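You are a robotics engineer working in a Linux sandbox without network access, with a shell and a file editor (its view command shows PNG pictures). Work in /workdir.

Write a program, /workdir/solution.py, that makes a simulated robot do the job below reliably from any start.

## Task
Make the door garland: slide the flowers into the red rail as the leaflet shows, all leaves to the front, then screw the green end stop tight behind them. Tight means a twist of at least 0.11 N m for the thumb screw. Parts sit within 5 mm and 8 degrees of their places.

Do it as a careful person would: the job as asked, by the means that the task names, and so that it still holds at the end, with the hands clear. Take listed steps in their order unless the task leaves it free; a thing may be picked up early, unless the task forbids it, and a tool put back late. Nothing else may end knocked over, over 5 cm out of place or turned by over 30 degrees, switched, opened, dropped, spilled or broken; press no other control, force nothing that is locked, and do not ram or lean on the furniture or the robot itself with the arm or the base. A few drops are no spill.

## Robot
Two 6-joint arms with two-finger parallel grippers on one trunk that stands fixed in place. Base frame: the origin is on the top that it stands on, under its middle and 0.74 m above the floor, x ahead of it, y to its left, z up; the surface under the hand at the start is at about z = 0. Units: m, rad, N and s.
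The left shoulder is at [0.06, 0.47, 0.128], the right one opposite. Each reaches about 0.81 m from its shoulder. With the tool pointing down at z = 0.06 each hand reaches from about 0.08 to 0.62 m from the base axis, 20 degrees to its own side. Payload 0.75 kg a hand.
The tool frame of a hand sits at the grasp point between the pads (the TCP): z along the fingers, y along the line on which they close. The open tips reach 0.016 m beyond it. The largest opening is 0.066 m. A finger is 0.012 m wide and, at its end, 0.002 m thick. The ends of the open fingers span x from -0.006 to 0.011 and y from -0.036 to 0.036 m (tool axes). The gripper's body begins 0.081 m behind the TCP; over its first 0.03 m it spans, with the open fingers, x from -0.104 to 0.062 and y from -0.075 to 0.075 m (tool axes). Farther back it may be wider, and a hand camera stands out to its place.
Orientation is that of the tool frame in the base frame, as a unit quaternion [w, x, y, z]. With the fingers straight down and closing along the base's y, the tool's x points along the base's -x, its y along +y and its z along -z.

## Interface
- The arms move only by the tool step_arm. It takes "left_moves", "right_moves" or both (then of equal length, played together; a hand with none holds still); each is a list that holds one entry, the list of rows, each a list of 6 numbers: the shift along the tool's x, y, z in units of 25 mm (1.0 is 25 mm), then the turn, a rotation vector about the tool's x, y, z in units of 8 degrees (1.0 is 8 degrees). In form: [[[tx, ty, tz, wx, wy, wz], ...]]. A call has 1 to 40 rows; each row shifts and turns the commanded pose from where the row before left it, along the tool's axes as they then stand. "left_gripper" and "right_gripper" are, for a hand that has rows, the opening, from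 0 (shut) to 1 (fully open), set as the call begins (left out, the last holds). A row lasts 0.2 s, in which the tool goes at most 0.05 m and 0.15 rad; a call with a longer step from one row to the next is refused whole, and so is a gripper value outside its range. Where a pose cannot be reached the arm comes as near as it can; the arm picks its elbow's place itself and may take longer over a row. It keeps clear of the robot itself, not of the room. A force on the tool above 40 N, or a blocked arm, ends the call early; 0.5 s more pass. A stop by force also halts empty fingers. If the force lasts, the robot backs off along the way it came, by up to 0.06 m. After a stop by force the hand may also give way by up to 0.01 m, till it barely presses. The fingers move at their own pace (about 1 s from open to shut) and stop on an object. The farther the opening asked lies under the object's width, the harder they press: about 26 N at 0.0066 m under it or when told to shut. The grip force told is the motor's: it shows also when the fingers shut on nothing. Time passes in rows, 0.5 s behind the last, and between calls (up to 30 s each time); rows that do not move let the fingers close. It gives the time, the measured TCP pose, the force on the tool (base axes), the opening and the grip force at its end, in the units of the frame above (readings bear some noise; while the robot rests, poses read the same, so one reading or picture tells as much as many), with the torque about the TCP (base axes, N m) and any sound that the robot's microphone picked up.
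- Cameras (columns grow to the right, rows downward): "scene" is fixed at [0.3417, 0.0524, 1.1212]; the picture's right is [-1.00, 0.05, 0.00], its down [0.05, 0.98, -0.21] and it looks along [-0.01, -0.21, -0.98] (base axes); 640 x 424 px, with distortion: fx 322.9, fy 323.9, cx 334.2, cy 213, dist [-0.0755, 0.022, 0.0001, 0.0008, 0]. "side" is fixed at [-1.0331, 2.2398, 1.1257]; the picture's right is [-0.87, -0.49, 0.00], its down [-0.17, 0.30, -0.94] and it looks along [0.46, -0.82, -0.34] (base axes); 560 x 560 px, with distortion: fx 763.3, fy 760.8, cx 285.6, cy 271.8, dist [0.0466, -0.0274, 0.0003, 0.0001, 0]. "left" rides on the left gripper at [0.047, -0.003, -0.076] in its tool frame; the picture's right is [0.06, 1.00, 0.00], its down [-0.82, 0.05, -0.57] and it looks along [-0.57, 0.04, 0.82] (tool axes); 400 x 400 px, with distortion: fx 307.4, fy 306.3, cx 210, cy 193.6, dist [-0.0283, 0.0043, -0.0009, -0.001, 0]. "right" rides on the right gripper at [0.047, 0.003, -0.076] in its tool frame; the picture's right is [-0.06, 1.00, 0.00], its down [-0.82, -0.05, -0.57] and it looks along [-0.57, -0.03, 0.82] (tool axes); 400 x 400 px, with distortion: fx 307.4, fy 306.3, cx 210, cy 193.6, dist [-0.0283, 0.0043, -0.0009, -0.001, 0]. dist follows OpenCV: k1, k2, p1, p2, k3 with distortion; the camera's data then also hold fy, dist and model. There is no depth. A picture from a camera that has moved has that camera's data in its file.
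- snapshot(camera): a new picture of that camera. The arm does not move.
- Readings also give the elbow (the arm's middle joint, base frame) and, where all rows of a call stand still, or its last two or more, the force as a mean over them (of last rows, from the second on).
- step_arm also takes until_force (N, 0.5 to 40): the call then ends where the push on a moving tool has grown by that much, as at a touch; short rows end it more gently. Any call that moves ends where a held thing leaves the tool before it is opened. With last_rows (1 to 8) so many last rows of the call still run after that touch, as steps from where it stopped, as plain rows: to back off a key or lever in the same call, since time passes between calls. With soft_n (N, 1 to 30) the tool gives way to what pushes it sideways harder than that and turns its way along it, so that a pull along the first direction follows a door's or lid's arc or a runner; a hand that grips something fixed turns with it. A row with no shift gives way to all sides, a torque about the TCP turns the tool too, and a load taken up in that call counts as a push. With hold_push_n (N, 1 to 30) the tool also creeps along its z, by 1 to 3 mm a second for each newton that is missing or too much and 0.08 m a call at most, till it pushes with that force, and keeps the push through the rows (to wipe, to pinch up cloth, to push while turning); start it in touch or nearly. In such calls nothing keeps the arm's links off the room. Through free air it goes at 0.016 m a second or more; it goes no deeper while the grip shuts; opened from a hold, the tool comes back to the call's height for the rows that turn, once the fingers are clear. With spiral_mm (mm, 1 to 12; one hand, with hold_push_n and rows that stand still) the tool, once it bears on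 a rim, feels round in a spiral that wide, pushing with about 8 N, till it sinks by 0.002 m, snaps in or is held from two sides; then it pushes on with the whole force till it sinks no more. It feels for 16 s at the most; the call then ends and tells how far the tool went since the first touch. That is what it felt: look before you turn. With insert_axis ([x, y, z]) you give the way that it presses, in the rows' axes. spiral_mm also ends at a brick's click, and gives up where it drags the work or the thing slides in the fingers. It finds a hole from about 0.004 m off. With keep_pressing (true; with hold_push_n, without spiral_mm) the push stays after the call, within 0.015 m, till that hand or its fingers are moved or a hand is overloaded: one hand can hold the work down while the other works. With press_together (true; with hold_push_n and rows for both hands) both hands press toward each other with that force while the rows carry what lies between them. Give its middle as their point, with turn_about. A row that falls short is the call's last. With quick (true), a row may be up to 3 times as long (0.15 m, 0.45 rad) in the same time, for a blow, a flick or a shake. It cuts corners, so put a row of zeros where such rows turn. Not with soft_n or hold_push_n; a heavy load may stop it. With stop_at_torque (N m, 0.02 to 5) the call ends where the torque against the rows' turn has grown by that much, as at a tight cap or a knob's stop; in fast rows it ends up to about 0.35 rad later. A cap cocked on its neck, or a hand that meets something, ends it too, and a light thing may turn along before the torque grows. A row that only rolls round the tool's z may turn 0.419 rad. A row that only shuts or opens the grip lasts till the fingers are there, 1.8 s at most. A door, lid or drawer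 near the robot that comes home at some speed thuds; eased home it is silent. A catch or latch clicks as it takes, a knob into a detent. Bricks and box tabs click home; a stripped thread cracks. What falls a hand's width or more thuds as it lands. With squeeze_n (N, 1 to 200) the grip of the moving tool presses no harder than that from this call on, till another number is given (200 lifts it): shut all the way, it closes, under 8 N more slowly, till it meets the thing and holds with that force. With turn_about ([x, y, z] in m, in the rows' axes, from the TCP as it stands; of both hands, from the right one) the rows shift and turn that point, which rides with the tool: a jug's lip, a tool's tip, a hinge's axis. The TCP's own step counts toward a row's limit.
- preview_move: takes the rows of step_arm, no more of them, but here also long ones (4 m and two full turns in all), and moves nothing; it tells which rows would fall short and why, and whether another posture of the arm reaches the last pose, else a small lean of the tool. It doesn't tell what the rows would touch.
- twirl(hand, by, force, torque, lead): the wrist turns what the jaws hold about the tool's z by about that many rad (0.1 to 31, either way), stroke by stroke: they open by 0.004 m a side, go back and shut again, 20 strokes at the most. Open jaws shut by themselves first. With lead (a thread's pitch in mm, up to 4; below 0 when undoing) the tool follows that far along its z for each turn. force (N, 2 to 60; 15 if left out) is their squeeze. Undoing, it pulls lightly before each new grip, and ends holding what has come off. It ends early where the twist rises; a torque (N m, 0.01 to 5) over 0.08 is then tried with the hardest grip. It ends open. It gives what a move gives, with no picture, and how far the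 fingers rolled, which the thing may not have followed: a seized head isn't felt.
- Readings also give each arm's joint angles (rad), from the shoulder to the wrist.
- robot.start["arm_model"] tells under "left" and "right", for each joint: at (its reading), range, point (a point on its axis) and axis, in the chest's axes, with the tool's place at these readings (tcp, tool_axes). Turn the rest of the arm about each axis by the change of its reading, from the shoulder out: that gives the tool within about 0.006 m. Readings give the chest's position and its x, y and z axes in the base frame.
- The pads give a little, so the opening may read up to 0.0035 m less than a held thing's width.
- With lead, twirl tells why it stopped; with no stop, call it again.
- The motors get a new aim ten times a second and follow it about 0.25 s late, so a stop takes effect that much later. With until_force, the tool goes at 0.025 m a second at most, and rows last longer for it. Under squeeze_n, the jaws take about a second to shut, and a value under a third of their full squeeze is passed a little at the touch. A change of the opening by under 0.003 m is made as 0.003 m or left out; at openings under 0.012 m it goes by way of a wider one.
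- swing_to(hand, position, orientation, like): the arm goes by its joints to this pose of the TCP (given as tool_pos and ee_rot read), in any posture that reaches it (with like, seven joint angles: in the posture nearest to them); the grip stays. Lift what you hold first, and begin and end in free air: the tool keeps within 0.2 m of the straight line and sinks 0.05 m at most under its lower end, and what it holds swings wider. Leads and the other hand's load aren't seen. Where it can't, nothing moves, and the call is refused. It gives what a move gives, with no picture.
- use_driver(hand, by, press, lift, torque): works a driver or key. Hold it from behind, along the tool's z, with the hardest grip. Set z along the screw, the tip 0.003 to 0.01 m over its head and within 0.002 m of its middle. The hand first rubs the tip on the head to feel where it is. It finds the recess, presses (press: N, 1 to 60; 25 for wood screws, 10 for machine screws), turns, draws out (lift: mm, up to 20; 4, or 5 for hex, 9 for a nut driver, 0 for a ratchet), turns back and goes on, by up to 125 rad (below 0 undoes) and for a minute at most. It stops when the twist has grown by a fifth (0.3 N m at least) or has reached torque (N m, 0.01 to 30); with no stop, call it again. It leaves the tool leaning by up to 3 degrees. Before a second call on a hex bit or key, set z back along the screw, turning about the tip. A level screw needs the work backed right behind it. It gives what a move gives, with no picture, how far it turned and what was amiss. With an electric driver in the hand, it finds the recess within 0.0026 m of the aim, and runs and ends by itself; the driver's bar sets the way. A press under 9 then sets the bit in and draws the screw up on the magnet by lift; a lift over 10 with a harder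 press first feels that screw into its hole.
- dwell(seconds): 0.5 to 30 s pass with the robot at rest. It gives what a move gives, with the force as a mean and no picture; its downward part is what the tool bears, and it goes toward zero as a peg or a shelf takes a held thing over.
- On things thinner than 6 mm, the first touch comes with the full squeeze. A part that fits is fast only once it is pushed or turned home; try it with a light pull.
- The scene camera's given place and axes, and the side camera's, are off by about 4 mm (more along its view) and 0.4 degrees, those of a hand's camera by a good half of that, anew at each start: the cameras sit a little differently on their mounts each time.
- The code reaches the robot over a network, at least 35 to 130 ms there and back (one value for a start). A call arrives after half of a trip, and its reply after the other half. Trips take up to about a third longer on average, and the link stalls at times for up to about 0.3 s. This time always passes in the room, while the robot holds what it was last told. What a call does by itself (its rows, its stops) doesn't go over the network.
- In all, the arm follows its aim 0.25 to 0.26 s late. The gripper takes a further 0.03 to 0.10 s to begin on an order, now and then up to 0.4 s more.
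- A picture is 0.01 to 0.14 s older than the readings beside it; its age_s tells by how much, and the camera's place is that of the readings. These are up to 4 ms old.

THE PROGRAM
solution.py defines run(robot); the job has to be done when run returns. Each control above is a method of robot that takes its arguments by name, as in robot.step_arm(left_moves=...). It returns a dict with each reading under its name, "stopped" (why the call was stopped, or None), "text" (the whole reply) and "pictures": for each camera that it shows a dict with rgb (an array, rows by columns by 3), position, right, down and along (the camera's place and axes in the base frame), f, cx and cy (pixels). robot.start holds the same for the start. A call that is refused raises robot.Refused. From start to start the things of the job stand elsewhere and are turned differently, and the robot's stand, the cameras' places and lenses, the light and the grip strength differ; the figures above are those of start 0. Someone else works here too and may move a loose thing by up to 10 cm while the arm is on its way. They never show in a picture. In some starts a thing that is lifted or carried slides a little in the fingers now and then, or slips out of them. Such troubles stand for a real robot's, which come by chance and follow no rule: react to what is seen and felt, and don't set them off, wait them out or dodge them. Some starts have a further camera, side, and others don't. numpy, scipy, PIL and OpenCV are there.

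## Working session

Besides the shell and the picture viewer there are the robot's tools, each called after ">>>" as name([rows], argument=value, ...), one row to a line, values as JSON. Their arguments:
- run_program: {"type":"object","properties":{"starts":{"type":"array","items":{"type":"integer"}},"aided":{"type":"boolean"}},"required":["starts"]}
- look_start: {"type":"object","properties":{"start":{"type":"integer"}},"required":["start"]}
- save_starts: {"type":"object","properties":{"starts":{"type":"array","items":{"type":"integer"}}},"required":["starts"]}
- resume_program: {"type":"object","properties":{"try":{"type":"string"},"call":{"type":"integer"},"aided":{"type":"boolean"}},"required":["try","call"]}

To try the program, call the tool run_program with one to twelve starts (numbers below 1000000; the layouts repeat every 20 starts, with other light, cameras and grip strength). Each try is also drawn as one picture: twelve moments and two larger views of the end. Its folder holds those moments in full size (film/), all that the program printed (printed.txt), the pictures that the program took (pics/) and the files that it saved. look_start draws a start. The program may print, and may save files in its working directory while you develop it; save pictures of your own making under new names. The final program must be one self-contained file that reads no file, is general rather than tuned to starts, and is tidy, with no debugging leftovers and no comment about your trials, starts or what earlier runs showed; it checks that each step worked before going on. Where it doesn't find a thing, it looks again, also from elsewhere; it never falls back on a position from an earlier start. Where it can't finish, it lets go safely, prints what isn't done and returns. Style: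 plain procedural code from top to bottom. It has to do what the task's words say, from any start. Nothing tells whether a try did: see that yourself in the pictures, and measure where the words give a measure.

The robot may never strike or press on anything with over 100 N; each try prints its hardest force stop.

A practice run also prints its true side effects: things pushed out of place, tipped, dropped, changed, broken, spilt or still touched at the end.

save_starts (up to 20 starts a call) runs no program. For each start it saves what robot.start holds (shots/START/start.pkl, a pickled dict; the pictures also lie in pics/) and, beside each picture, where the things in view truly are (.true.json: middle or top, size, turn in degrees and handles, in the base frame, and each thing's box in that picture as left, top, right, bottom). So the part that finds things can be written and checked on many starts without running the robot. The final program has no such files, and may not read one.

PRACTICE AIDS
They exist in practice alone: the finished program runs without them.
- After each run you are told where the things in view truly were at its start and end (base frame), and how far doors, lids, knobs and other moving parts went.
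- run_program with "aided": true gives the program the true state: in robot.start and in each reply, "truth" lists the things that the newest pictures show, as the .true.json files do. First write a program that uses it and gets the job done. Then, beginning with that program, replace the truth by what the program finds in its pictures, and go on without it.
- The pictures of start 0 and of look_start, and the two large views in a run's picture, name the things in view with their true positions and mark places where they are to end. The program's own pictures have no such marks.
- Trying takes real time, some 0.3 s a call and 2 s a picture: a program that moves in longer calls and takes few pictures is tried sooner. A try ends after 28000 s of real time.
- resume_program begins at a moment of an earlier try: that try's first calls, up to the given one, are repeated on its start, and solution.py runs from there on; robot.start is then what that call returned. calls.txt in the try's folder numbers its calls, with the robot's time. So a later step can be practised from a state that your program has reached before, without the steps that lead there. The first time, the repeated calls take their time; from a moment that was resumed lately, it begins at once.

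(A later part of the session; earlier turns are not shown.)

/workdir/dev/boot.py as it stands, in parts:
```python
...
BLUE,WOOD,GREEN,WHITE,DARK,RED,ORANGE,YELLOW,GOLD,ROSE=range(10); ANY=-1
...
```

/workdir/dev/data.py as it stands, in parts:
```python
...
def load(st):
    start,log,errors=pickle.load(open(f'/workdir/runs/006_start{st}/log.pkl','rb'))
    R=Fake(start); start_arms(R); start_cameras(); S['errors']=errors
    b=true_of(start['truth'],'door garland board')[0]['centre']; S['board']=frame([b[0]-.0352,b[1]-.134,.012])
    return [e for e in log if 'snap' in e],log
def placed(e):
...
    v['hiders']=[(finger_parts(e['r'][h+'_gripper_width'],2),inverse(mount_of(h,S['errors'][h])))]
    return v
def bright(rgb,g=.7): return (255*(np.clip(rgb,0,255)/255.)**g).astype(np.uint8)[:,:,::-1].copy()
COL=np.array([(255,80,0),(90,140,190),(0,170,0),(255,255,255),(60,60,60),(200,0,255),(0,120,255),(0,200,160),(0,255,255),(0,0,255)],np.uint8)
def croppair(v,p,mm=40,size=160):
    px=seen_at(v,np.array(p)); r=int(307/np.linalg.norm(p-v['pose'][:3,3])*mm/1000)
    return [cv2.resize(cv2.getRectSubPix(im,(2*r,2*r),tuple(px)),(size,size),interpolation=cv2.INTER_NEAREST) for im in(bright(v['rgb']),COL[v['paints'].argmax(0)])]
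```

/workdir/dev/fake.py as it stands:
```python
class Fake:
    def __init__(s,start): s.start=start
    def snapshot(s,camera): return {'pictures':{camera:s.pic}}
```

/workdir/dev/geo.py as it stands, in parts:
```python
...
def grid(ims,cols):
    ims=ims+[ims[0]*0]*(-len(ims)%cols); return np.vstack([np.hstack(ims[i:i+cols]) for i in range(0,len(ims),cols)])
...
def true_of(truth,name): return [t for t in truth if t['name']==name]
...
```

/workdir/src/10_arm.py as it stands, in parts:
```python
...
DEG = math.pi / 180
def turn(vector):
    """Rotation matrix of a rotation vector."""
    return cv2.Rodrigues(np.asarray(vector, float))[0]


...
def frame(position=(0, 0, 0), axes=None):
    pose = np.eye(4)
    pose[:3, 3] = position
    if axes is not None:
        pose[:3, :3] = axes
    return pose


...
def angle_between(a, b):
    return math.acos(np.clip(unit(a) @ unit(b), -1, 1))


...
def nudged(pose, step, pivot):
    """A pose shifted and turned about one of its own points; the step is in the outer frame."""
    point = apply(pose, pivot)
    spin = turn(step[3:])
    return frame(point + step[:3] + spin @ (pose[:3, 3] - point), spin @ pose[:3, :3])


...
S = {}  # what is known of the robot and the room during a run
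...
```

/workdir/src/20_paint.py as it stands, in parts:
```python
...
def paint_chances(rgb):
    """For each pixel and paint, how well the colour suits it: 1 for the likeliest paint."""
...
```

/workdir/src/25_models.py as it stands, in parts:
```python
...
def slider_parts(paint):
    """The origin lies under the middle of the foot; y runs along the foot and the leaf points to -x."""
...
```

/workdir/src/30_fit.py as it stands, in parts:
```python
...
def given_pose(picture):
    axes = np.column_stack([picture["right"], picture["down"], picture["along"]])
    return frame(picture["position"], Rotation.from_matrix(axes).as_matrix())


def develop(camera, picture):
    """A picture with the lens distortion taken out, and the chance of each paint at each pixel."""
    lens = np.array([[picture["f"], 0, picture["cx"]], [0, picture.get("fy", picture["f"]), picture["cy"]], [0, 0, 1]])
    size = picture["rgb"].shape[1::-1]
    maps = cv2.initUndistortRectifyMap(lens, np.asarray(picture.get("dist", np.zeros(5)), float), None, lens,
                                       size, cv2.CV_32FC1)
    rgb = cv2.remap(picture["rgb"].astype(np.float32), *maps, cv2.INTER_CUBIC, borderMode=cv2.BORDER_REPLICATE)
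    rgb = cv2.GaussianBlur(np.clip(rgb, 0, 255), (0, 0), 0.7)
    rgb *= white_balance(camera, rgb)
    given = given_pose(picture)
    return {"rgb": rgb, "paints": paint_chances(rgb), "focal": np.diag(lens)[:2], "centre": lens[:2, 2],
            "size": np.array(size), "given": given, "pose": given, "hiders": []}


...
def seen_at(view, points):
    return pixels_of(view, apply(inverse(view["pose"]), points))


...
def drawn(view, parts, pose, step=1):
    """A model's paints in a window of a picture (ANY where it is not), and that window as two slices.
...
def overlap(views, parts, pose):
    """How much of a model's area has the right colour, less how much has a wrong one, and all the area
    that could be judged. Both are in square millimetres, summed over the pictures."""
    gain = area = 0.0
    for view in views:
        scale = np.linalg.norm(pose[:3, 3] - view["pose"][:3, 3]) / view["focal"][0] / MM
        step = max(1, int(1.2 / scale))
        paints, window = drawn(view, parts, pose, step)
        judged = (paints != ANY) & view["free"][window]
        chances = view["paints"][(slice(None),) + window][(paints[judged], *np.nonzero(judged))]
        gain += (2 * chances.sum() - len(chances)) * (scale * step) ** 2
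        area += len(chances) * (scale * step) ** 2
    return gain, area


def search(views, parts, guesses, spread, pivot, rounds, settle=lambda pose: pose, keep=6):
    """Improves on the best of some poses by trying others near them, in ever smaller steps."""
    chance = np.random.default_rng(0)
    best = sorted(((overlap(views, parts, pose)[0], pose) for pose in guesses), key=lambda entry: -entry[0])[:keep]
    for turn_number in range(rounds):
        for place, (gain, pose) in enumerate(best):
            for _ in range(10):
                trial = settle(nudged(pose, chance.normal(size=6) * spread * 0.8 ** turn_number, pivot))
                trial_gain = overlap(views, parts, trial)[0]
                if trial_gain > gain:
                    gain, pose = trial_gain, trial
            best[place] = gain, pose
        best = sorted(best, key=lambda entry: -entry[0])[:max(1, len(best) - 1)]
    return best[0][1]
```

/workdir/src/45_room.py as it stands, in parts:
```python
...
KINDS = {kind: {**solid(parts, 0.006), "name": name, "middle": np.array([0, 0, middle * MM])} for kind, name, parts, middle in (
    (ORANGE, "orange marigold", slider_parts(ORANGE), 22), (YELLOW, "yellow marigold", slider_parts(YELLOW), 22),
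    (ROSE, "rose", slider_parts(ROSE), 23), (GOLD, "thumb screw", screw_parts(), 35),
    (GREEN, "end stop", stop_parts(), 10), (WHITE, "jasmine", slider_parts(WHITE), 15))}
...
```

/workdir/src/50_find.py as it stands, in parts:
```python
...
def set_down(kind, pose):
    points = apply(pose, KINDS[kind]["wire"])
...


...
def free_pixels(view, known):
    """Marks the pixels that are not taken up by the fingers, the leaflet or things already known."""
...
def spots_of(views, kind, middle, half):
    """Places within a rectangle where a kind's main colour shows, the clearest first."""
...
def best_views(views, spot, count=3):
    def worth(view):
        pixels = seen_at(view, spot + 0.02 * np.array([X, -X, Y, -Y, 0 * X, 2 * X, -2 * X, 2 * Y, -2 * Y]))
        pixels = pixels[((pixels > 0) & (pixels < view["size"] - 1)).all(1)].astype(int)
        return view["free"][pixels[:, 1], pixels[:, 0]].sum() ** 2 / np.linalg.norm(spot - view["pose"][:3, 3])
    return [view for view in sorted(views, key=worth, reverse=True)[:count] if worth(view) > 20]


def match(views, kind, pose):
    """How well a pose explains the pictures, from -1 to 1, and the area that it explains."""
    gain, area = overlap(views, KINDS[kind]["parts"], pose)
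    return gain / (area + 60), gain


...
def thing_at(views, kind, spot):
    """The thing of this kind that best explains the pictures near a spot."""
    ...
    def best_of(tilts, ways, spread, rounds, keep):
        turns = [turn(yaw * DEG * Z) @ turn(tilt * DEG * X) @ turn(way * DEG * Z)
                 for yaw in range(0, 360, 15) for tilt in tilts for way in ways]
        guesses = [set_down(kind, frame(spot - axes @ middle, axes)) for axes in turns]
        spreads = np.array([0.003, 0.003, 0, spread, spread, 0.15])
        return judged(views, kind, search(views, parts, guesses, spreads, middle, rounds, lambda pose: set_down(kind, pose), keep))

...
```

```bash
cd /workdir && cat src/40_look.py src/45_room.py src/50_find.py dev/f2.py dev/data.py dev/f3.py dev/t_data.py
```

```text
# ---------------------------------------------------------------- looking, and learning the arms' errors

# Expected size of each arm's errors: joints, base shift and turn, camera shift and turn, give under its own weight.
ERROR_SPREAD = np.array([.015, .012, .012, .03, .035, .04, .011, .011, .002, .003, .005, .008,
                         .0025, .0025, .0025, .005, .005, .005, .003, .003])


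def mount_of(hand, errors):
    return nudged(S["mount"][hand], errors[12:18], np.zeros(3))


def camera_at(hand, q, errors):
    """The hand's camera in the room, or (without joint readings) in the tool's frame."""
    return mount_of(hand, errors) if q is None else tool_at(hand, q, errors) @ mount_of(hand, errors)


def camera_slopes(hand, q):
    errors = S["errors"][hand]
    here = camera_at(hand, q, errors)
    return np.column_stack([step_between(here, camera_at(hand, q, errors + 1e-5 * way), np.zeros(3))
                            for way in np.eye(20)]) / 1e-5


def learn_errors(hand):
    """Weighs all sightings of the board and of the fingers against each other."""
    sightings = S["sightings"][hand]
    for _ in range(3):
        errors = S["errors"][hand]
        firmness, pull = np.diag(ERROR_SPREAD ** -2.0), -errors * ERROR_SPREAD ** -2.0
        for number, (q, camera, told, slopes) in enumerate(sightings):
            miss = step_between(camera_at(hand, q, errors), camera, np.zeros(3))
            weight = 1.0 if len(sightings) < 5 else 1 / (1 + miss @ told @ miss / 20)
            firmness += weight * slopes.T @ told @ slopes
            pull += weight * slopes.T @ told @ miss
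        S["errors"][hand] = errors + np.linalg.solve(firmness, pull)
    S["doubt"][hand] = np.linalg.inv(firmness)


def sight(hand, view, q, parts, place, others=()):
    """Fits a model whose place is known to a picture and keeps what that tells of the camera's pose."""
    view["pose"] = camera_at(hand, q, S["errors"][hand])
    slopes = camera_slopes(hand, q)
    floor = np.diag([0.0002] * 3 + [0.001] * 3) ** 2
    doubt = slopes @ S["doubt"][hand] @ slopes.T + 4 * floor
    eye = apply(inverse(place), view["pose"][:3, 3])
    blur = 310 * math.sqrt(np.trace(doubt[3:, 3:]) + np.trace(doubt[:3, :3]) / 0.1 ** 2)
    reaches = [reach for reach in (32, 24, 17, 12, 8) if reach < 2 * blur] + [5, 3, 3]
    pose, found, told = fit([view], parts, place, np.linalg.inv(doubt), eye, reaches, 5, others)
    if found > 0.5:
        told = told @ np.linalg.inv(np.eye(6) + floor @ told)
        S["sightings"][hand].append((q, place @ inverse(pose) @ view["pose"], told, slopes))
        learn_errors(hand)
    return found


def look(hand, fingers=False):
    """Takes a picture with a hand's camera and places it in the room."""
    view = develop(hand, S["robot"].snapshot(camera=hand)["pictures"][hand])
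    q = joints_for(hand, view["given"] @ inverse(S["mount"][hand]))
    if fingers:
        sight(hand, view, None, finger_parts(opening(hand)), np.eye(4))
    view["hiders"] = [(finger_parts(opening(hand), margin=2), inverse(mount_of(hand, S["errors"][hand])))]
    view["found"] = sight(hand, view, q, BOARD_PARTS + RAIL_PARTS, S["board"])
    view["pose"] = camera_at(hand, q, S["errors"][hand])
    view["tool"] = tool_at(hand, q, S["errors"][hand])
    return view


def start_cameras():
    S.update(mount={}, sightings={}, doubt={}, wood={})
    for hand in HANDS:
        S["mount"][hand] = inverse(read_pose(hand)) @ given_pose(S["robot"].start["pictures"][hand])
        S["sightings"][hand] = []
        S["doubt"][hand] = np.diag(ERROR_SPREAD ** 2)


# ---------------------------------------------------------------- keeping clear

def wire(parts, spacing):
    """Points along the edges of some parts."""
    points = []
    for corners in (piece["points"] for piece in parts):
        faces = ConvexHull(corners).simplices
        for a, b in np.unique(np.sort(np.vstack([faces[:, :2], faces[:, 1:], faces[:, ::2]])), axis=0):
            points.append(np.linspace(corners[a], corners[b], 2 + int(np.linalg.norm(corners[b] - corners[a]) / spacing)))
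    points = np.vstack(points)
    return points[np.unique(np.round(points / (0.5 * spacing)), axis=0, return_index=True)[1]]


def solid(parts, spacing):
    return {"parts": parts, "wire": wire(parts, spacing)}


def distance_to(parts, points):
    """How near some points come to a model (negative inside it), up to 0.03 m."""
    least = 0.03
    for piece in parts:
        near = points[((points - piece["middle"]) ** 2).sum(1) < (piece["radius"] + 0.03) ** 2]
        if len(near):
            least = min(least, (near @ piece["planes"][:, :3].T + piece["planes"][:, 3]).max(1).min())
    return least


def gap_between(a, pose_a, b, pose_b):
    a_in_b = inverse(pose_b) @ pose_a
    return min(distance_to(b["parts"], apply(a_in_b, a["wire"])), distance_to(a["parts"], apply(inverse(a_in_b), b["wire"])))


TENT = solid([part(WHITE, [(x, y, z) for y in (-210, 210) for x, z in ((-97, 0), (97, 0), (0, 265))])], 0.015)
WIDE_TENT = [part(WHITE, [(x, y, z) for y in (-217, 217) for x, z in ((-104, 0), (104, 0), (0, 280))])]
KINDS = {kind: {**solid(parts, 0.006), "name": name, "middle": np.array([0, 0, middle * MM])} for kind, name, parts, middle in (
    (ORANGE, "orange marigold", slider_parts(ORANGE), 22), (YELLOW, "yellow marigold", slider_parts(YELLOW), 22),
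    (ROSE, "rose", slider_parts(ROSE), 23), (GOLD, "thumb screw", screw_parts(), 35),
    (GREEN, "end stop", stop_parts(), 10), (WHITE, "jasmine", slider_parts(WHITE), 15))}
BODY = solid([prism(DARK, oblong((-104, 64), (-75, 75)), -135, -81), prism(DARK, oblong((25, 66), (-25, 25)), -90, -70),
              prism(DARK, oblong((-45, 45), (-45, 45)), -240, -135)], 0.02)


# ---------------------------------------------------------------- finding the board, the leaflet and the loose things

BOARD_TOP = 0.012


def find_board(view):
    """The rail's frame from the fixed camera, or None."""
    blue = cv2.morphologyEx((view["paints"][BLUE] > 0.9).astype(np.uint8), cv2.MORPH_OPEN, np.ones((3, 3)))
    points = on_level(view, np.argwhere(blue)[:, ::-1], BOARD_TOP)[:, :2]
    points = points[(np.abs(points - [0.35, 0.0]) < [0.3, 0.5]).all(1)]
    if len(points) < 2000:
        return None
    middle, sides, angle = cv2.minAreaRect(points.astype(np.float32))
    fits = []
    for half_turns in (0, 1):
        yaw = (angle + 90 * (sides[0] > sides[1]) + 180 * half_turns) * DEG
        guess = frame([*middle, BOARD_TOP], turn(yaw * Z)) @ frame(-BOARD_PARTS[0]["middle"] * [1, 1, 0])
        fits.append(fit([view], BOARD_PARTS[:2], guess, [0.02, 0.02, 1e-5, 1e-5, 1e-5, 0.05], reaches=(6, 4, 3))[:2])
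    view["free"] = np.ones(blue.shape, bool)
    pose, found = max(fits, key=lambda entry: overlap([view], RAIL_PARTS, entry[0])[0])
    return pose if found > 0.5 else None


def find_leaflet(view):
    """The leaflet's frame from the fixed camera: where there is paper just inside its front's border and none outside."""
    paper = cv2.morphologyEx((view["paints"][WHITE] > 0.5).astype(np.float32), cv2.MORPH_CLOSE, np.ones((5, 5)))
    paper = cv2.GaussianBlur(paper, (0, 0), 1)
    along, up = np.linspace(-0.19, 0.19, 16), np.linspace(0.01, 0.11, 8)
    inside = [(-0.09, y, 0.02) for y in along] + [(-0.097 + 0.366 * z, y, z) for y in (-0.2, 0.2) for z in up]
    outside = [(-0.106, y, 0.0) for y in along] + [(-0.1 + 0.366 * z, y, z) for y in (-0.222, 0.222) for z in up]
    places = np.array([(x, y, 0) for x in np.arange(0.48, 0.72, 0.005) for y in np.arange(-0.2, 0.2, 0.005)])

    def contrast(yaw):
        within, beyond = (sample(paper, seen_at(view, places[:, None] + points @ turn(yaw * Z).T)).mean(1)
                          for points in (np.array(inside), np.array(outside)))
        return (within - beyond).max(), frame(places[(within - beyond).argmax()], turn(yaw * Z))

    pose = max((contrast(yaw) for yaw in np.arange(-20, 21, 2) * DEG), key=lambda entry: entry[0])[1]
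    return fit([view], TENT["parts"], pose, [0.005, 0.005, 1e-5, 1e-5, 1e-5, 0.03], reaches=(3, 2, 2))[0]


def ground(points, slope=0.01):
    """The height of what lies under some points: table, board or rail. Steps are eased over slope millimetres."""
    x, y, _ = apply(inverse(S["board"]), points).T / MM

    def within(left, right, near, far):
        return np.clip(np.minimum(np.minimum(x - left, right - x), np.minimum(y - near, far - y)) / slope, 0, 1)

    return (BOARD_TOP * within(-94.8, 165.2, -196, 464) + 0.012 * within(-15, 15, -21, 369)
            - 0.006 * within(-12, 12, -21, 25))


def set_down(kind, pose):
    points = apply(pose, KINDS[kind]["wire"])
    return shifted(pose, (ground(points, 7) - points[:, 2]).max() * Z)


def mask_out(view, parts, pose):
    paints, window = drawn(view, [{**piece, "paint": 0} for piece in parts], pose)
    view["free"][window] &= paints == ANY


def free_pixels(view, known):
    """Marks the pixels that are not taken up by the fingers, the leaflet or things already known."""
    if "open" not in view:
        columns, rows = np.meshgrid(np.arange(0.5, view["size"][0], 2), np.arange(0.5, view["size"][1], 2))
        rays = rays_of(view, np.column_stack([columns.ravel(), rows.ravel()]))
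        blocked = hidden(view, rays, np.inf, [(WIDE_TENT, inverse(view["pose"]) @ S["leaflet"])])
        view["open"] = ~blocked.reshape(rows.shape).repeat(2, 0).repeat(2, 1)
    view["free"] = view["open"].copy()
    for thing in known:
        mask_out(view, KINDS[thing["kind"]]["parts"], thing["pose"])


def share_map(views, paint, points, radius):
    """How much of a paint the pictures show around each point, and how many of them show the point at all."""
    total, count = np.zeros(points.shape[:-1]), np.zeros(points.shape[:-1])
    for view in views:
        seen = apply(inverse(view["pose"]), points)
        pixels = pixels_of(view, seen)
        inside = ((pixels > 0) & (pixels < view["size"] - 1)).all(-1) & (seen[..., 2] > 0.03)
        weight = inside * sample(view["free"].astype(np.float32), pixels) / (0.1 + (seen ** 2).sum(-1))
        total += weight * sample(view["paints"][paint] ** 2, pixels)
        count += weight
    total, count = (cv2.GaussianBlur(values, (0, 0), radius) for values in (total, count))
    return total / (count + 1.0), count


def spots_of(views, kind, middle, half):
    """Places within a rectangle where a kind's main colour shows, the clearest first."""
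    xs, ys = (np.arange(m - h, m + h, 0.003) for m, h in zip(middle, half))
    points = np.stack([*np.meshgrid(xs, ys), np.zeros((len(ys), len(xs)))], -1)
    points[..., 2] = ground(points.reshape(-1, 3)).reshape(points.shape[:2]) + 0.016
    share = share_map(views, kind, points, 2.2)[0]
    share -= 0.7 * cv2.GaussianBlur(share, (0, 0), 12)
    peaks = np.argwhere((share == cv2.dilate(share, np.ones((11, 11)))) & (share > 0.12))
    spots = [points[row, column] for row, column in sorted(peaks, key=lambda peak: -share[tuple(peak)])]
    if kind == GOLD:
        on_lips = [abs(x) < 0.022 and 0.01 < y < 0.38 for x, y, _ in (apply(inverse(S["board"]), spot) for spot in spots)]
        return [spot for spot, lips in zip(spots, on_lips) if not lips]
    return spots


def best_views(views, spot, count=3):
    def worth(view):
        pixels = seen_at(view, spot + 0.02 * np.array([X, -X, Y, -Y, 0 * X, 2 * X, -2 * X, 2 * Y, -2 * Y]))
        pixels = pixels[((pixels > 0) & (pixels < view["size"] - 1)).all(1)].astype(int)
        return view["free"][pixels[:, 1], pixels[:, 0]].sum() ** 2 / np.linalg.norm(spot - view["pose"][:3, 3])
    return [view for view in sorted(views, key=worth, reverse=True)[:count] if worth(view) > 20]


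def match(views, kind, pose):
    """How well a pose explains the pictures, from -1 to 1, and the area that it explains."""
    gain, area = overlap(views, KINDS[kind]["parts"], pose)
    return gain / (area + 60), gain


def sharpen(views, kind, pose, others=(), reaches=(6, 4, 3, 3)):
    """Fits a thing's edges. One that stands nearly upright on a flat is taken to stand just so."""
    parts, middle = KINDS[kind]["parts"], KINDS[kind]["middle"]
    lean = 0.03 if kind == GREEN else 0.1
    pose, found, _ = fit(views, parts, pose, [0.004, 0.004, 0.002, lean, lean, 0.1], middle, reaches, 3, others)
    if angle_between(pose[:3, 2], Z) < 8 * DEG and kind != GOLD:
        upright = frame(pose[:3, 3], turn(shortest_turn(pose[:3, 2], Z)) @ pose[:3, :3])
        heights = ground(apply(upright, parts[0]["points"] * 0.8))
        if heights.max() == np.median(heights) and abs(heights.max() - pose[2, 3]) < 0.004:
            upright, as_found, _ = fit(views, parts, at_height(upright, heights.max()),
                                       [0.002, 0.002, 0.0002, 0.002, 0.002, 0.1], np.zeros(3), (4, 3, 3), 3, others)
            if as_found > found - 0.1:
                return upright, as_found
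    return pose, found


def judged(views, kind, pose):
    """A thing with its pose fitted, and how well that explains the pictures."""
    pose, found = sharpen(views, kind, pose)
    quality, gain = match(views, kind, pose)
    return {"kind": kind, "pose": pose, "gain": gain, "quality": min(quality, found + 0.1)}


def thing_at(views, kind, spot):
    """The thing of this kind that best explains the pictures near a spot."""
    parts, middle = KINDS[kind]["parts"], KINDS[kind]["middle"]

    def best_of(tilts, ways, spread, rounds, keep):
        turns = [turn(yaw * DEG * Z) @ turn(tilt * DEG * X) @ turn(way * DEG * Z)
                 for yaw in range(0, 360, 15) for tilt in tilts for way in ways]
        guesses = [set_down(kind, frame(spot - axes @ middle, axes)) for axes in turns]
        spreads = np.array([0.003, 0.003, 0, spread, spread, 0.15])
        return judged(views, kind, search(views, parts, guesses, spreads, middle, rounds, lambda pose: set_down(kind, pose), keep))

    thing = best_of([90 if kind == GOLD else 0], [0], 0, 6, 3)
    if thing["quality"] < 0.72:
        ways = (0,) if kind == GOLD else (0, 90) if kind in (WHITE, GREEN) else (0, 90, 180, 270)
        tipped = best_of((22, 75, 105, 140, 175), ways, 0.15, 9, 8)
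        if tipped["gain"] > 1.05 * thing["gain"]:
            return tipped
    return thing


def screw_in_post(views):
    pose = S["board"] @ frame(np.array([*POST, 4.3]) * MM)
    near = best_views(views, apply(pose, [0, 0, 0.04]))
    gain, area = overlap(near, KINDS[GOLD]["parts"][3:], pose)
    return {"kind": GOLD, "pose": pose} if gain > 0.3 * area + 60 else None


def find_things(views, wanted, known, middle=(0.36, -0.06), half=(0.28, 0.45)):
    """Looks for things of the wanted kinds (a list, with repeats) that are not yet known."""
    things = []
    for kind in KINDS:
        for view in views:
            free_pixels(view, known + things)
        if kind == GOLD and kind in wanted and screw_in_post(views):
            things.append(screw_in_post(views))
            continue
        tried, likely = [], []
        while sum(thing["quality"] > 0.65 for thing in likely) < wanted.count(kind) > len(tried) - 4:
            spots = [spot for spot in spots_of(views, kind, middle, half)
                     if all(np.linalg.norm(spot - other) > 0.02 for other in tried)]
            if not spots:
                break
            tried.append(spots[0])
            near = best_views(views, spots[0])
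            thing = thing_at(near, kind, spots[0]) if near else {"quality": 0, "gain": 0}
            DEBUG(kind, spots[0], thing["quality"], thing["gain"], thing.get("pose"))
            if thing["quality"] > 0.45 and thing["gain"] > 200:
                likely.append(thing)
                for view in views:
                    mask_out(view, KINDS[kind]["parts"], thing["pose"])
        things += sorted(likely, key=lambda thing: -thing["quality"])[:wanted.count(kind)]
    return things


exec(open('/workdir/dev/data.py').read())
import time
ORDER=[ORANGE,WHITE,YELLOW,WHITE,ROSE,WHITE,YELLOW,WHITE,ORANGE]
rej=[]
def DEBUG(kind,spot,q,g,pose): rej.append((kind,round(q,2),int(g)))
for st in [int(a) for a in sys.argv[1:]] or STARTS:
    L,log=load(st); lf=true_of(S['robot'].start['truth'],'door garland leaflet')[0]; S['leaflet']=frame([*lf['centre'][:2],0],turn((lf['yaw']+90)*DEG*Z))
    E=[e for e in L if e['tag']=='survey']; V=[placed(e) for e in E]; TT=[t for e in E for t in e['truth'] if 'slider' in t['name'] or 'stop' in t['name'] or 'screw' in t['name']]
    rej.clear(); t0=time.time(); things=find_things(V,ORDER+[GREEN,GOLD],[]); t0=time.time()-t0
    out=[]
    for th in things:
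        k=th['kind']; c=apply(th['pose'],{GOLD:[0,0,.0245],GREEN:[0,0,.0075],WHITE:[0,0,.016]}.get(k,[-.0335,0,.017]))
        t=min(TT,key=lambda t:np.linalg.norm(c-t['centre'])); tilt=angle_between(th['pose'][:3,2],Z)/DEG
        dy=(heading(th['pose'][:3,0])/DEG-90-t['yaw']+90)%180-90
        out.append(f"{k}:{np.linalg.norm(c-t['centre'])*1000:.1f}/{tilt-t['tilt']:.0f}"+(f"/{dy:.0f}" if t['tilt']<3 and k!=GOLD else f"(t{t['tilt']})"))
    print(st,f'{t0:.0f}s',len(things),*out); print('      ',*[f'{k}:{q},{g}' for k,q,g in rej if q<.68])
exec(open('/workdir/dev/geo.py').read()); exec(open('/workdir/dev/fake.py').read())
STARTS=(20,21,22,25,27,32,36,38,39)
def load(st):
    start,log,errors=pickle.load(open(f'/workdir/runs/006_start{st}/log.pkl','rb'))
    R=Fake(start); start_arms(R); start_cameras(); S['errors']=errors
    b=true_of(start['truth'],'door garland board')[0]['centre']; S['board']=frame([b[0]-.0352,b[1]-.134,.012])
    return [e for e in log if 'snap' in e],log
def placed(e):
    h=e['snap']; v=develop(h,e['pic']); q=joints_for(h,v['given']@inverse(S['mount'][h])); v['pose']=camera_at(h,q,S['errors'][h]); v['tool']=tool_at(h,q,S['errors'][h])
    v['hiders']=[(finger_parts(e['r'][h+'_gripper_width'],2),inverse(mount_of(h,S['errors'][h])))]
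    return v
def bright(rgb,g=.7): return (255*(np.clip(rgb,0,255)/255.)**g).astype(np.uint8)[:,:,::-1].copy()
COL=np.array([(255,80,0),(90,140,190),(0,170,0),(255,255,255),(60,60,60),(200,0,255),(0,120,255),(0,200,160),(0,255,255),(0,0,255)],np.uint8)
def croppair(v,p,mm=40,size=160):
    px=seen_at(v,np.array(p)); r=int(307/np.linalg.norm(p-v['pose'][:3,3])*mm/1000)
    return [cv2.resize(cv2.getRectSubPix(im,(2*r,2*r),tuple(px)),(size,size),interpolation=cv2.INTER_NEAREST) for im in(bright(v['rgb']),COL[v['paints'].argmax(0)])]
exec(open('/workdir/dev/data.py').read())
ims=[]
for st,name,k in ((20,'screw',0),(22,'screw',0),(25,'screw',0),(27,'screw',0),(38,'screw',0),(20,'jasmine',1),(38,'jasmine',1),(22,'jasmine',1)):
    L,log=load(st); lf=true_of(S['robot'].start['truth'],'door garland leaflet')[0]; S['leaflet']=frame([*lf['centre'][:2],0],turn((lf['yaw']+90)*DEG*Z))
    E=[e for e in L if e['tag']=='survey']; V=[placed(e) for e in E]
    for v in V: free_pixels(v,[])
    t=max([t for e in E for t in e['truth'] if name in t['name'] and (t['tilt']>50 or not k)],key=lambda t:t['centre'][1]); p=np.array(t['centre'])
    row=[im for v in best_views(V,p) for im in croppair(v,p)]; ims+=row+[row[0]*0]*(6-len(row))
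cv2.imwrite('v/m.png',grid(ims,12))
import pickle
SUR={'right':[(.20,-.28,.26,20,15),(.33,-.40,.26,-10,15),(.45,-.38,.29,150,30),(.42,-.22,.29,170,35),(.40,-.07,.29,180,35),(.17,-.05,.27,180,25),(.16,-.17,.24,90,5),(.29,-.17,.20,100,10)],
     'left':[(.20,.27,.26,-20,15),(.45,.29,.29,-160,30),(.41,.12,.29,-175,35),(.17,.10,.27,-180,25),(.30,.20,.20,-100,10)]}
def run(robot):
    start_arms(robot); start_cameras(); log=[]
    TR={}
    def upd(T):
        for t in T or []: TR[t['name']+str(t.get('index',''))]=t
    T0=robot.start['truth']; b=[t for t in T0 if 'board' in t['name']][0]['centre']; S['board']=frame([b[0]-.0352,b[1]-.134,.012])
    lf=[t for t in T0 if 'leaflet' in t['name']][0]; LF=frame([*lf['centre'][:2],0],turn((lf['yaw']+90)*DEG*Z))
    real=robot.snapshot; last={}
    class R2: pass
    r2=R2(); r2.step_arm=robot.step_arm; r2.start=robot.start
    def snapw(camera):
        s=real(camera=camera); last['s']=s; return s
    r2.snapshot=snapw; S['robot']=r2
    seen=[]
    def snap(h,tag):
        v=look(h); s=last['s']; log.append(dict(snap=h,tag=tag,pic=s['pictures'][h],r=S['reply'],truth=s.get('truth'),found=v['found']))
        for t in s.get('truth') or []:
            if not any(t['name']==u['name'] and np.linalg.norm(np.subtract(t['centre'],u['centre']))<.01 for u in seen): seen.append(t)
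    def ok(h,T):
        q=readings_for(h,T); return (q>JOINT_LOW+.05).all() and (q<JOINT_HIGH-.05).all() and gap_between(BODY,T,TENT,LF)>.02
    def path_ok(h,P):
        at=tool(h)
        for T in P:
            if not all(ok(h,t) for t in straight_path(h,at,T,.16)): return False
            at=T
        return True
    def go(h,P,**kw):
        st=move(h,P,**kw); e=step_between(P[-1],tool(h),np.zeros(3))
        log.append(dict(h=h,err=e,st=st,fr=S['friction'][h].copy(),r=S['reply']))
        if st or 'out of reach' in S['reply']['text']: print(h,st,P[-1][:3,3])
    PARK={'left':frame([.2,.36,.26],down(-.5,.2)),'right':frame([.2,-.36,.26],down(.5,.2))}
    go('left',[PARK['left']],speed=.22)
    for h in ('right','left'):
        for x,y,z,yaw,p in SUR[h]:
            go(h,[frame([x,y,z],down(yaw*DEG,p*DEG))],speed=.22); snap(h,'survey')
        go(h,[frame([b[0]-.08,.12*SIDE[h]-.03,.16],down(-SIDE[h]*110*DEG,30*DEG))],speed=.22)
        for w in (.04,.026,0,.066):
            set_grip(h,w,rest=4); snap(h,'fingers')
        rng=np.random.default_rng(int(abs(sum(robot.start['left_contact_force']))*1000))
        mine=[t for t in seen if ('slider' in t['name'] or 'stop' in t['name'] or 'screw' in t['name']) and (t['centre'][1]>.03)==(h=='left')]
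        mine.sort(key=lambda t:rng.random()-(t['tilt']>10)-('slider' not in t['name']))
        for t in mine[:6 if h=='right' else 3]:
            p=np.array(t['centre'])
            if t['size'][1]>.07 and t['tilt']<30: a=(t['yaw']-90)*DEG; p=p-.03*np.array([math.cos(a),math.sin(a),0])
            n=0
            for k in range(30):
                R=down(rng.uniform(-3.14,3.14),rng.choice([0,0,-20,25])*DEG); T=frame(p-R[:,2]*rng.choice([.055,.08]),R)
                P=[T] if n else [at_height(tool(h),max(.13,tool(h)[2,3])),at_height(T,.13),T]
                if n: P=[at_height(tool(h),.10),at_height(T,.10),T]
                if path_ok(h,P):
                    go(h,P,speed=.2); snap(h,t['name']); n+=1
                    if n==2: break
        if h=='right':
            for yaw,z in ((90,.07),(-90,.07),(0,.06)):
                T=frame(apply(S['board'],[0,0,z]),down(yaw*DEG)); P=[at_height(tool(h),max(.13,tool(h)[2,3])),at_height(T,.13),T]
                if path_ok(h,P): go(h,P); snap(h,'bay')
        go(h,[at_height(tool(h),.15),PARK[h]],speed=.22)
    pickle.dump((robot.start,log,S['errors']),open('log.pkl','wb'))
    print(np.round([e['found'] for e in log if 'found' in e],1).min())
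```

```bash
cd /workdir && cat dev/geo.py | head -80; cat > dev/f4.py <<'EOF'
exec(open('/workdir/dev/data.py').read())
ims=[]
def overlay(v,kind,pose,p,mm=40,size=160):
    paints,win=drawn(v,KINDS[kind]['parts'],pose); im=bright(v['rgb'])*0
    sub=im[win]; sub[paints!=ANY]=COL[paints[paints!=ANY]]
    px=seen_at(v,np.array(p)); r=int(307/np.linalg.norm(p-v['pose'][:3,3])*mm/1000)
    return cv2.resize(cv2.getRectSubPix(im,(2*r,2*r),tuple(px)),(size,size),interpolation=cv2.INTER_NEAREST)
import sys
for st,name,k in ((20,'screw',0),(22,'screw',0),(25,'screw',0),(38,'screw',0),(20,'jasmine',1),(38,'jasmine',1)):
    L,log=load(st); lf=true_of(S['robot'].start['truth'],'door garland leaflet')[0]; S['leaflet']=frame([*lf['centre'][:2],0],turn((lf['yaw']+90)*DEG*Z))
    E=[e for e in L if e['tag']=='survey']; V=[placed(e) for e in E]
    for v in V: free_pixels(v,[])
    t=max([t for e in E for t in e['truth'] if name in t['name'] and (t['tilt']>50 or not k)],key=lambda t:t['centre'][1]); p=np.array(t['centre'])
    kind=WHITE if k else GOLD
    near=best_views(V,p)
    spots=spots_of(V,kind,p[:2],(.04,.04))
    got=[]
    j0=judged
    def judged(views,kind,pose):
        th=j0(views,kind,pose); got.append((pose,th)); print(st,name,np.round(match(views,kind,pose),2),'->',np.round(match(views,kind,th['pose']),2),round(th['quality'],2),round(angle_between(pose[:3,2],Z)/DEG),t['tilt'],np.round((spots[0]-p)*1000)); return th
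    th=thing_at(near,kind,spots[0]); judged=j0
    pose=got[-1][0]
    row=[im for v in near for im in croppair(v,p)+[overlay(v,kind,pose,p)]]; ims+=row+[row[0]*0]*(9-len(row))
cv2.imwrite('v/m.png',grid(ims,9))
EOF
python dev/f4.py
```

```text
import pickle,sys,json,os
import glob
for f in sorted(glob.glob('/workdir/src/*.py')): exec(compile(open(f).read(),f,'exec'))
def box(paint,x,y,z,traced=True): return prism(paint,oblong(x,y),*z,traced)
np.set_printoptions(precision=3,suppress=True,linewidth=170)
G=dict(hw=15,iw=12,ei=10,fl=6,wt=11.5,lt=13.3,y0=-21,ly=25,gap=5.5,chx=3.5,chy=7,hr=2.7,rx=-35,ey=5,bh=7.4,bw=11.8,b1=52,b2=297,bl=24,eb=12.2,ew=12,eh=5.3,eg=.5,sg=.3,cy=134,L=390,bx=130,by=330)
def rect(x,y): return [(a,b) for a in x for b in y]
def rail_model(g):
    y1=g['y0']+g['L']
    P=topped(RED,rect((-g['hw'],g['hw']),(g['y0'],y1)),0,g['fl'])
    for s in (-1,1):
        P+=topped(RED,rect((s*g['iw'],s*g['hw']),(g['y0'],g['ly'])),g['fl'],g['wt'])
        plan=[(s*g['hw'],g['ly']),(s*(g['gap']+g['chx']),g['ly']),(s*g['gap'],g['ly']+g['chy']),(s*g['gap'],y1-g['ey']),(s*g['hw'],y1-g['ey'])]
        P.append(box(RED,(s*g['iw'],s*g['hw']),(g['ly'],y1),(g['fl'],g['lt']-2),False)); P[-1]['paint']=ANY
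        P+=topped(GOLD,plan,g['lt']-2,g['lt'],ANY)
        P.append(box(GOLD,(s*g['ei'],s*g['hw']),(y1-g['ey'],y1),(g['lt']-.2,g['lt'])))
        for b in (g['b1'],g['b2']):
            P+=topped(WOOD,rect((s*(g['hw']+g['sg']),s*(g['hw']+g['sg']+g['bw'])),(b,b+g['bl'])),0,g['bh'],ANY)
    P+=topped(RED,rect((-g['ei'],g['ei']),(y1-g['ey'],y1)),g['fl'],g['lt'])
    P.append(turned(DARK,[(g['hr'],g['fl']-.1),(g['hr'],g['fl']+.05)]))
    P+=topped(WOOD,rect((-g['ew'],g['ew']),(g['y0']-g['eb'],g['y0']-g['eg'])),0,g['eh'],ANY)
    P+=topped(WOOD,rect((-g['ew'],g['ew']),(y1+g['eg'],y1+g['eb'])),0,g['eh'],ANY)
    cx,cy=-g['rx'],g['cy']
    P+=topped(BLUE,rect((cx-g['bx'],cx+g['bx']),(cy-g['by'],cy+g['by'])),-12,0,ANY)
    return P
def draw(view,items,scale=2):
    im=cv2.resize(np.clip(view['rgb'][:,:,::-1]*1.25,0,255).astype(np.uint8),None,fx=scale,fy=scale,interpolation=cv2.INTER_CUBIC)
    for parts,pose in items:
        T=np.linalg.inv(view['pose'])@pose
        pts,n,i,o=outline(view,parts,T,3,1.5)
        if len(pts)==0: continue
        i=np.array([p['paint'] for p in parts])[i]
        px=pixels_of(view,apply(T,pts)); off,m=find_edges(view,px,n,i,o,3,2)
        for p,d,mm in zip(px,off,m):
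            cv2.circle(im,tuple(np.round(((p+.5)*scale-.5)*8).astype(int)),7,(0,255,0) if mm>.15 and abs(d)<1.5 else (255,0,255),-1,cv2.LINE_AA,3)
    return im
def grid(ims,cols):
    ims=ims+[ims[0]*0]*(-len(ims)%cols); return np.vstack([np.hstack(ims[i:i+cols]) for i in range(0,len(ims),cols)])
def load_pic(base):
    d=json.load(open(base+'.json')); d['rgb']=cv2.imread(base+'.png')[:,:,::-1].copy(); return d
def true_of(truth,name): return [t for t in truth if t['name']==name]
def q2pose(r,h):
    w,x,y,z=r[h+'_ee_rot']; return frame(r[h+'_tool_pos'],Rotation.from_quat([x,y,z,w]).as_matrix())
F=dict(xa=-6,xb=6,zt=16,tt=2.5,xc=-20,xd=26,tb=26,xe=-20,xf=26,off=0)
def finger_model(g,w):
    P=[]
    for s in (-1,1):
        i=w/2+g['off']
        P.append(part(DARK,[(g['xa'],s*i,g['zt']),(g['xb'],s*i,g['zt']),(g['xa'],s*(i+g['tt']),g['zt']),(g['xb'],s*(i+g['tt']),g['zt']),
           (g['xc'],s*i,-40),(g['xd'],s*i,-40),(g['xe'],s*(i+g['tb']),-40),(g['xf'],s*(i+g['tb']),-40)]))
    return P
def bundle(make,g,free,obs,iters,spacing=4,gsd=3.0,verbose=True):
    """obs: dict(view,pose,spread,pivot,arg). optimises poses and shape parameters"""
    g=dict(g); g0=dict(g)
    for reach in iters:
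        H=np.eye(len(free))/gsd**2; b=np.array([(g0[k]-g[k])/gsd**2 for k in free]); back=[]; fs=[]
        for o in obs:
            v=o['view']; M=make(g,*o.get('arg',())); bk=inverse(v['pose']); T=bk@o['pose']; piv=o['pivot']
            inset=2.5 if apply(T,piv)[2]<0.17 else 1.5
            pts,n,i,ou=outline(v,M,T,spacing,inset)
            if len(pts)<8: back.append(None); continue
            i=np.array([p['paint'] for p in M])[i]
            seen=apply(T,pts); px=pixels_of(v,seen); off,m=find_edges(v,px,n,i,ou,reach,inset)
            ac=n*v['focal']/seen[:,2:]; pull=np.column_stack([ac,-(ac*seen[:,:2]).sum(1)/seen[:,2]])@bk[:3,:3]
            A=np.hstack([pull,np.cross(apply(o['pose'],pts)-apply(o['pose'],piv),pull)])
            # shape jacobian through nearest hull edge
            V=np.vstack([p['points'] for p in M]); ea=[];eb=[];base=0
            best=np.full(len(pts),1e9); IA=np.zeros(len(pts),int);IB=IA.copy();TT=np.zeros(len(pts))
            for p in M:
                k=len(p['points'])
                if p['traced']:
                    sel=np.flatnonzero((i==p['paint'])&(np.abs((pts@p['planes'][:,:3].T+p['planes'][:,3]).max(1))<2e-5))
                    if len(sel):
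                        if k<=20: a,c=np.triu_indices(k,1)
                        else:
                            hh=cv2.convexHull(pixels_of(v,apply(T,p['points'])).astype(np.float32),returnPoints=False)[:,0]; a,c=hh,np.roll(hh,-1)
                        d=p['points'][c]-p['points'][a]; rel=pts[sel,None]-p['points'][a]
                        t=np.clip((rel*d).sum(2)/np.maximum((d*d).sum(1),1e-12),0,1); dist=np.linalg.norm(rel-t[...,None]*d,axis=2); j=dist.argmin(1); r=np.arange(len(sel))
                        up=dist[r,j]<best[sel]; s2=sel[up]; best[s2]=dist[r,j][up]; IA[s2]=base+a[j][up]; IB[s2]=base+c[j][up]; TT[s2]=t[r,j][up]
                base+=k
20 screw [  0.28 706.56] -> [  0.27 683.39] 0.27 90 90 [14. -4.  3.]
20 screw [  0.29 723.89] -> [  0.28 693.42] 0.28 89 90 [14. -4.  3.]
22 screw [  0.31 810.18] -> [  0.32 831.4 ] 0.32 90 90 [11. -4.  3.]
22 screw [  0.3  776.08] -> [  0.31 805.21] 0.31 93 90 [11. -4.  3.]
25 screw [  0.15 385.66] -> [  0.13 340.57] 0.13 90 90 [11. -7.  3.]
25 screw [  0.15 397.7 ] -> [  0.13 332.08] 0.13 88 90 [11. -7.  3.]
38 screw [   0.48 1320.23] -> [   0.49 1347.81] 0.49 90 90 [ 2. 14.  3.]
38 screw [   0.49 1363.61] -> [   0.49 1361.09] 0.49 86 90 [ 2. 14.  3.]
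20 jasmine [  0.16 685.31] -> [  0.09 402.11] 0.09 0 75 [8. 5. 2.]
20 jasmine [   0.26 1077.34] -> [   0.26 1078.44] 0.26 27 75 [8. 5. 2.]
38 jasmine [  0.04 178.89] -> [ 0.02 88.24] 0.02 0 77 [2. 8. 2.]
38 jasmine [  0.22 858.43] -> [  0.2  808.81] 0.2 45 77 [2. 8. 2.]
```

View /workdir/v/m.png

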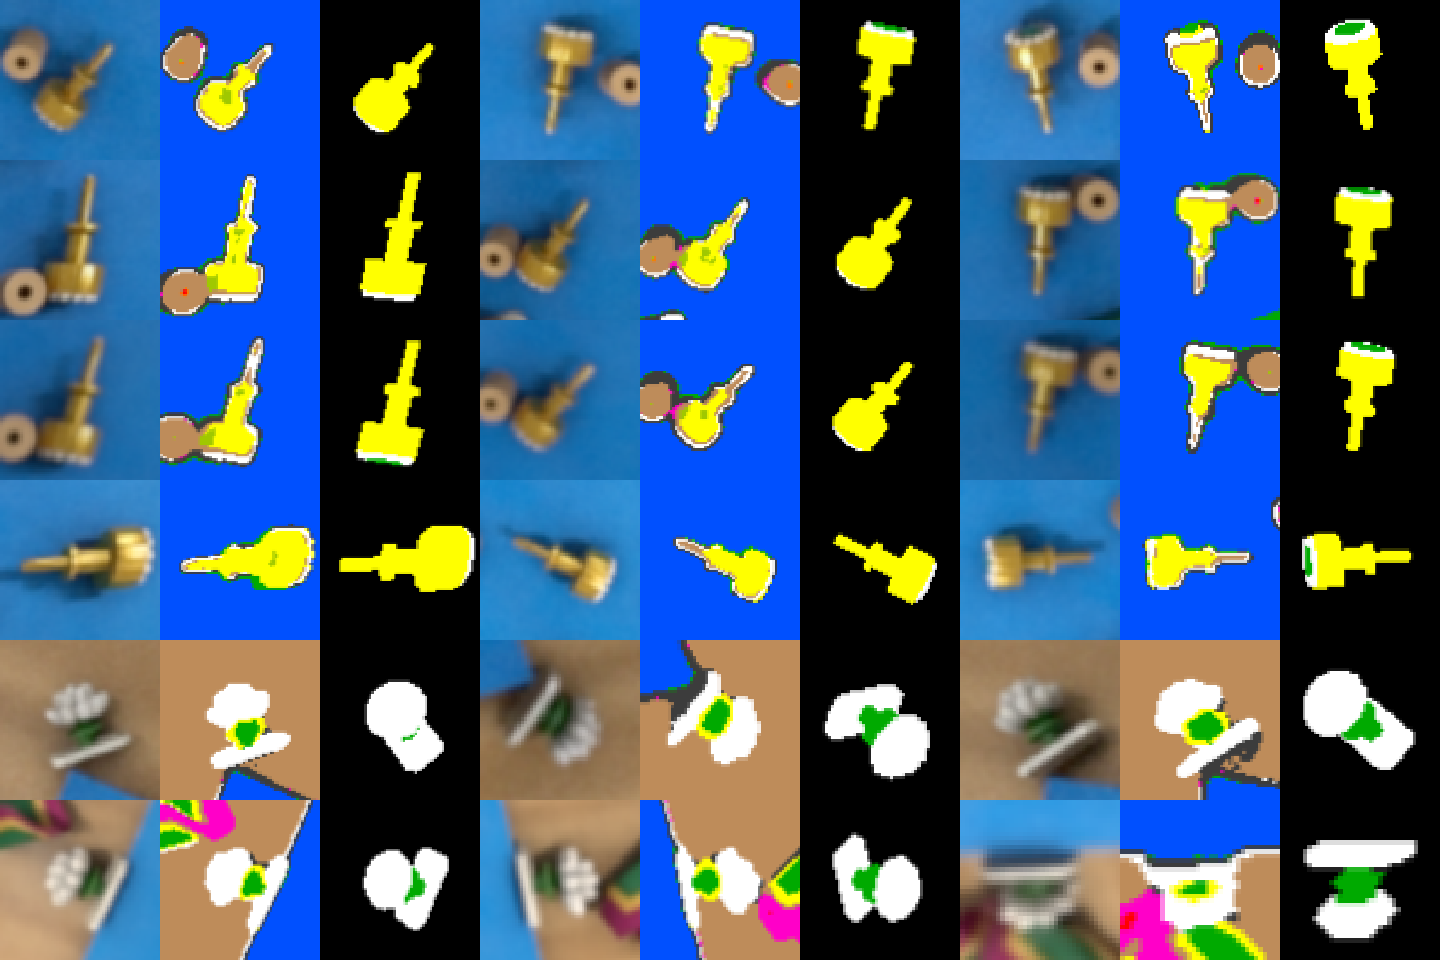

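```bash
cd /workdir && python - <<'EOF'
import re
p='src/30_fit.py'; s=open(p).read()
s=s.replace('''    given = given_pose(picture)
    return {"rgb": rgb, "paints": paint_chances(rgb), "focal": np.diag(lens)[:2], "centre": lens[:2, 2],
''','''    given, paints = given_pose(picture), paint_chances(rgb)
    plain = np.max([cv2.erode(chance, np.ones((3, 3))) for chance in paints], axis=0)
    return {"rgb": rgb, "paints": paints, "plain": plain, "focal": np.diag(lens)[:2], "centre": lens[:2, 2],
''')
s=s.replace('''    """A picture with the lens distortion taken out, and the chance of each paint at each pixel."""''','''    """A picture with the lens distortion taken out, the chance of each paint at each pixel,
    and how plainly a pixel lies within one paint rather than in the blur between two."""''')
s=s.replace('''        gain += (2 * chances.sum() - len(chances)) * (scale * step) ** 2
        area += len(chances) * (scale * step) ** 2
''','''        right, wrong = chances.sum(), ((1 - chances) * (0.2 + 0.8 * view["plain"][window][judged])).sum()
        gain += (right - wrong) * (scale * step) ** 2
        area += (right + wrong) * (scale * step) ** 2
''')
old=s[s.index('def search('):]
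new='''def search(views, parts, groups, spread, pivot, rounds, settle):
    """Starts from the best poses of each group and tries others near them, in ever smaller steps."""
    chance = np.random.default_rng(0)

    def ranked(entries):
        return sorted(entries, key=lambda entry: -entry[0])

    best = [entry for group in groups
            for entry in ranked((overlap(views, parts, pose)[0], pose) for pose in group)[:1 + 3 // len(groups)]]
    for number in range(rounds):
        for place, (gain, pose) in enumerate(best):
            for _ in range(12):
                trial = settle(nudged(pose, chance.normal(size=6) * spread * 0.8 ** number, pivot))
                trial_gain = overlap(views, parts, trial)[0]
                if trial_gain > gain:
                    gain, pose = trial_gain, trial
            best[place] = gain, pose
        best = ranked(best)[:max(1, int(0.75 * len(best)))]
    return best[0][1]


'''
s=s.replace(old,new); open(p,'w').write(s)
p='src/50_find.py'; s=open(p).read()
old=s[s.index('    def best_of(tilts'):s.index('def screw_in_post')]
new='''    def best_of(tilts, ways, spread, rounds):
        groups = [[turn(yaw * DEG * Z) @ turn(tilt * DEG * X) @ turn(way * DEG * Z) for yaw in range(0, 360, 15)]
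                  for tilt in tilts for way in ways]
        groups = [[set_down(kind, frame(spot - axes @ middle, axes)) for axes in group] for group in groups]
        spreads = np.array([0.003, 0.003, 0, spread, spread, 0.15])
        return judged(views, kind, search(views, parts, groups, spreads, middle, rounds, lambda pose: set_down(kind, pose)))

    thing = best_of([90 if kind == GOLD else 0], [0], 0, 6)
    if thing["quality"] < 0.75:
        ways = (0,) if kind == GOLD else (0, 90) if kind in (WHITE, GREEN) else (0, 90, 180, 270)
        tipped = best_of((22, 75, 105, 140, 175), ways, 0.12, 9)
        if tipped["gain"] > 1.05 * thing["gain"]:
            return tipped
    return thing


'''
s=s.replace(old,new); open(p,'w').write(s)
p='src/45_room.py'; s=open(p).read()
s=s.replace('slider_parts(WHITE), 15)','slider_parts(WHITE), 19)'); open(p,'w').write(s)
EOF
sed -i 's/if q<.68/if q<.75/' dev/f2.py; time python dev/f2.py
```

```text
20 3s 11 6:1.0/0/-0 6:0.6/0/-0 7:1.1/0/-1 7:0.7/0/0 9:0.4/0/0 8:1.2/-1(t90) 2:125.8/41(t75) 3:0.3/0/-1 3:0.2/0/-1 3:0.5/0/0 3:0.1/2(t75)
       8:0.7,1319 2:0.57,2667 2:0.41,595 2:0.68,646
21 4s 11 6:1.8/-1(t137) 6:0.9/0/-1 7:0.8/0/-0 7:0.3/0/0 9:1.6/0/0 8:0.8/0(t0) 2:0.5/0/0 3:0.3/0/-1 3:0.4/0/-1 3:0.7/0/-3 3:0.3/0/-0
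       2:0.6,2614 2:0.43,749 2:0.46,547 2:0.2,138 2:0.14,71
22 4s 11 6:0.3/0/-0 6:0.8/0/-0 7:1.6/0/0 7:0.8/0/-0 9:1.2/0/-0 8:0.7/-0(t90) 2:0.5/0/0 3:0.6/0/-1 3:0.1/0/-1 3:2.9/-2(t80) 3:1.5/1/1
       8:0.66,1441 2:0.61,2648 2:0.41,781 2:0.48,890 2:0.2,54 2:0.22,108
25 7s 11 6:1.1/-2/-0 6:0.5/0/0 7:1.1/2(t21) 7:0.5/0/-0 9:0.5/0/0 8:1.3/-1(t90) 2:0.6/0/-0 3:1.4/0/2 3:1.0/0/0 3:0.2/0/-0 3:0.7/0/1
       6:0.72,7432 7:0.73,8394 8:0.51,923 8:0.17,81 8:0.07,131 8:0.01,5 8:0.19,53 2:0.58,2593 2:0.27,759 2:0.25,342 2:0.31,58 2:0.29,94
27 4s 11 6:0.7/0/0 6:3.0/-12(t22) 7:0.4/1/0 7:0.4/0/-0 9:1.4/0/0 8:0.8/0(t0) 2:0.6/0/0 3:0.3/1/-1 3:0.2/0/0 3:0.7/0/2 3:0.3/0/0
       7:0.74,9087 2:0.59,2673 2:0.3,734 2:0.58,663 2:0.22,44 2:0.29,64
32 4s 11 6:1.0/0/-0 6:0.8/0/0 7:1.3/0/-0 7:0.6/0/0 9:0.7/0/0 8:0.8/-1(t90) 2:113.6/86/-90 3:0.4/0/-0 3:1.0/-2(t180) 3:0.8/0/-0 3:0.5/0/-1
       2:0.61,2649 2:0.64,1183 2:0.44,628 2:0.29,171 2:0.2,141
36 2s 11 6:1.6/0/-0 6:0.2/0/0 7:1.0/0/-0 7:1.4/-0(t16) 9:0.7/0/0 8:0.8/0(t0) 2:140.1/98/-80 3:0.2/0/0 3:0.8/0/-1 3:0.5/0/0 3:1.2/0/5
       2:0.64,2668 2:0.66,1035
38 6s 11 6:0.8/0(t16) 6:0.5/0/0 7:0.3/0/0 7:0.9/0/0 9:1.1/0/1 8:0.8/0(t90) 2:0.5/0/0 3:0.7/0/-1 3:0.9/1(t104) 3:1.5/9(t75) 3:2.5/-3(t77)
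       2:0.62,2699 2:0.45,807 2:0.4,551 2:0.04,3 2:0.18,38 3:0.62,2003 3:0.52,1057 3:-0.11,-56 3:0.1,30 3:-0.75,-1447
39 4s 11 6:1.6/0/-0 6:0.2/0/-0 7:1.2/0(t163) 7:1.5/0/-0 9:0.2/0/0 8:0.8/0(t0) 2:0.7/0/-0 3:1.1/0/1 3:0.2/0/-0 3:0.5/0/-1 3:1.3/0/3
       2:0.63,2663 2:0.49,588 2:0.57,694 2:0.22,62 2:0.25,21
real	0m40.768s
user	0m40.854s
sys	0m0.307s
```

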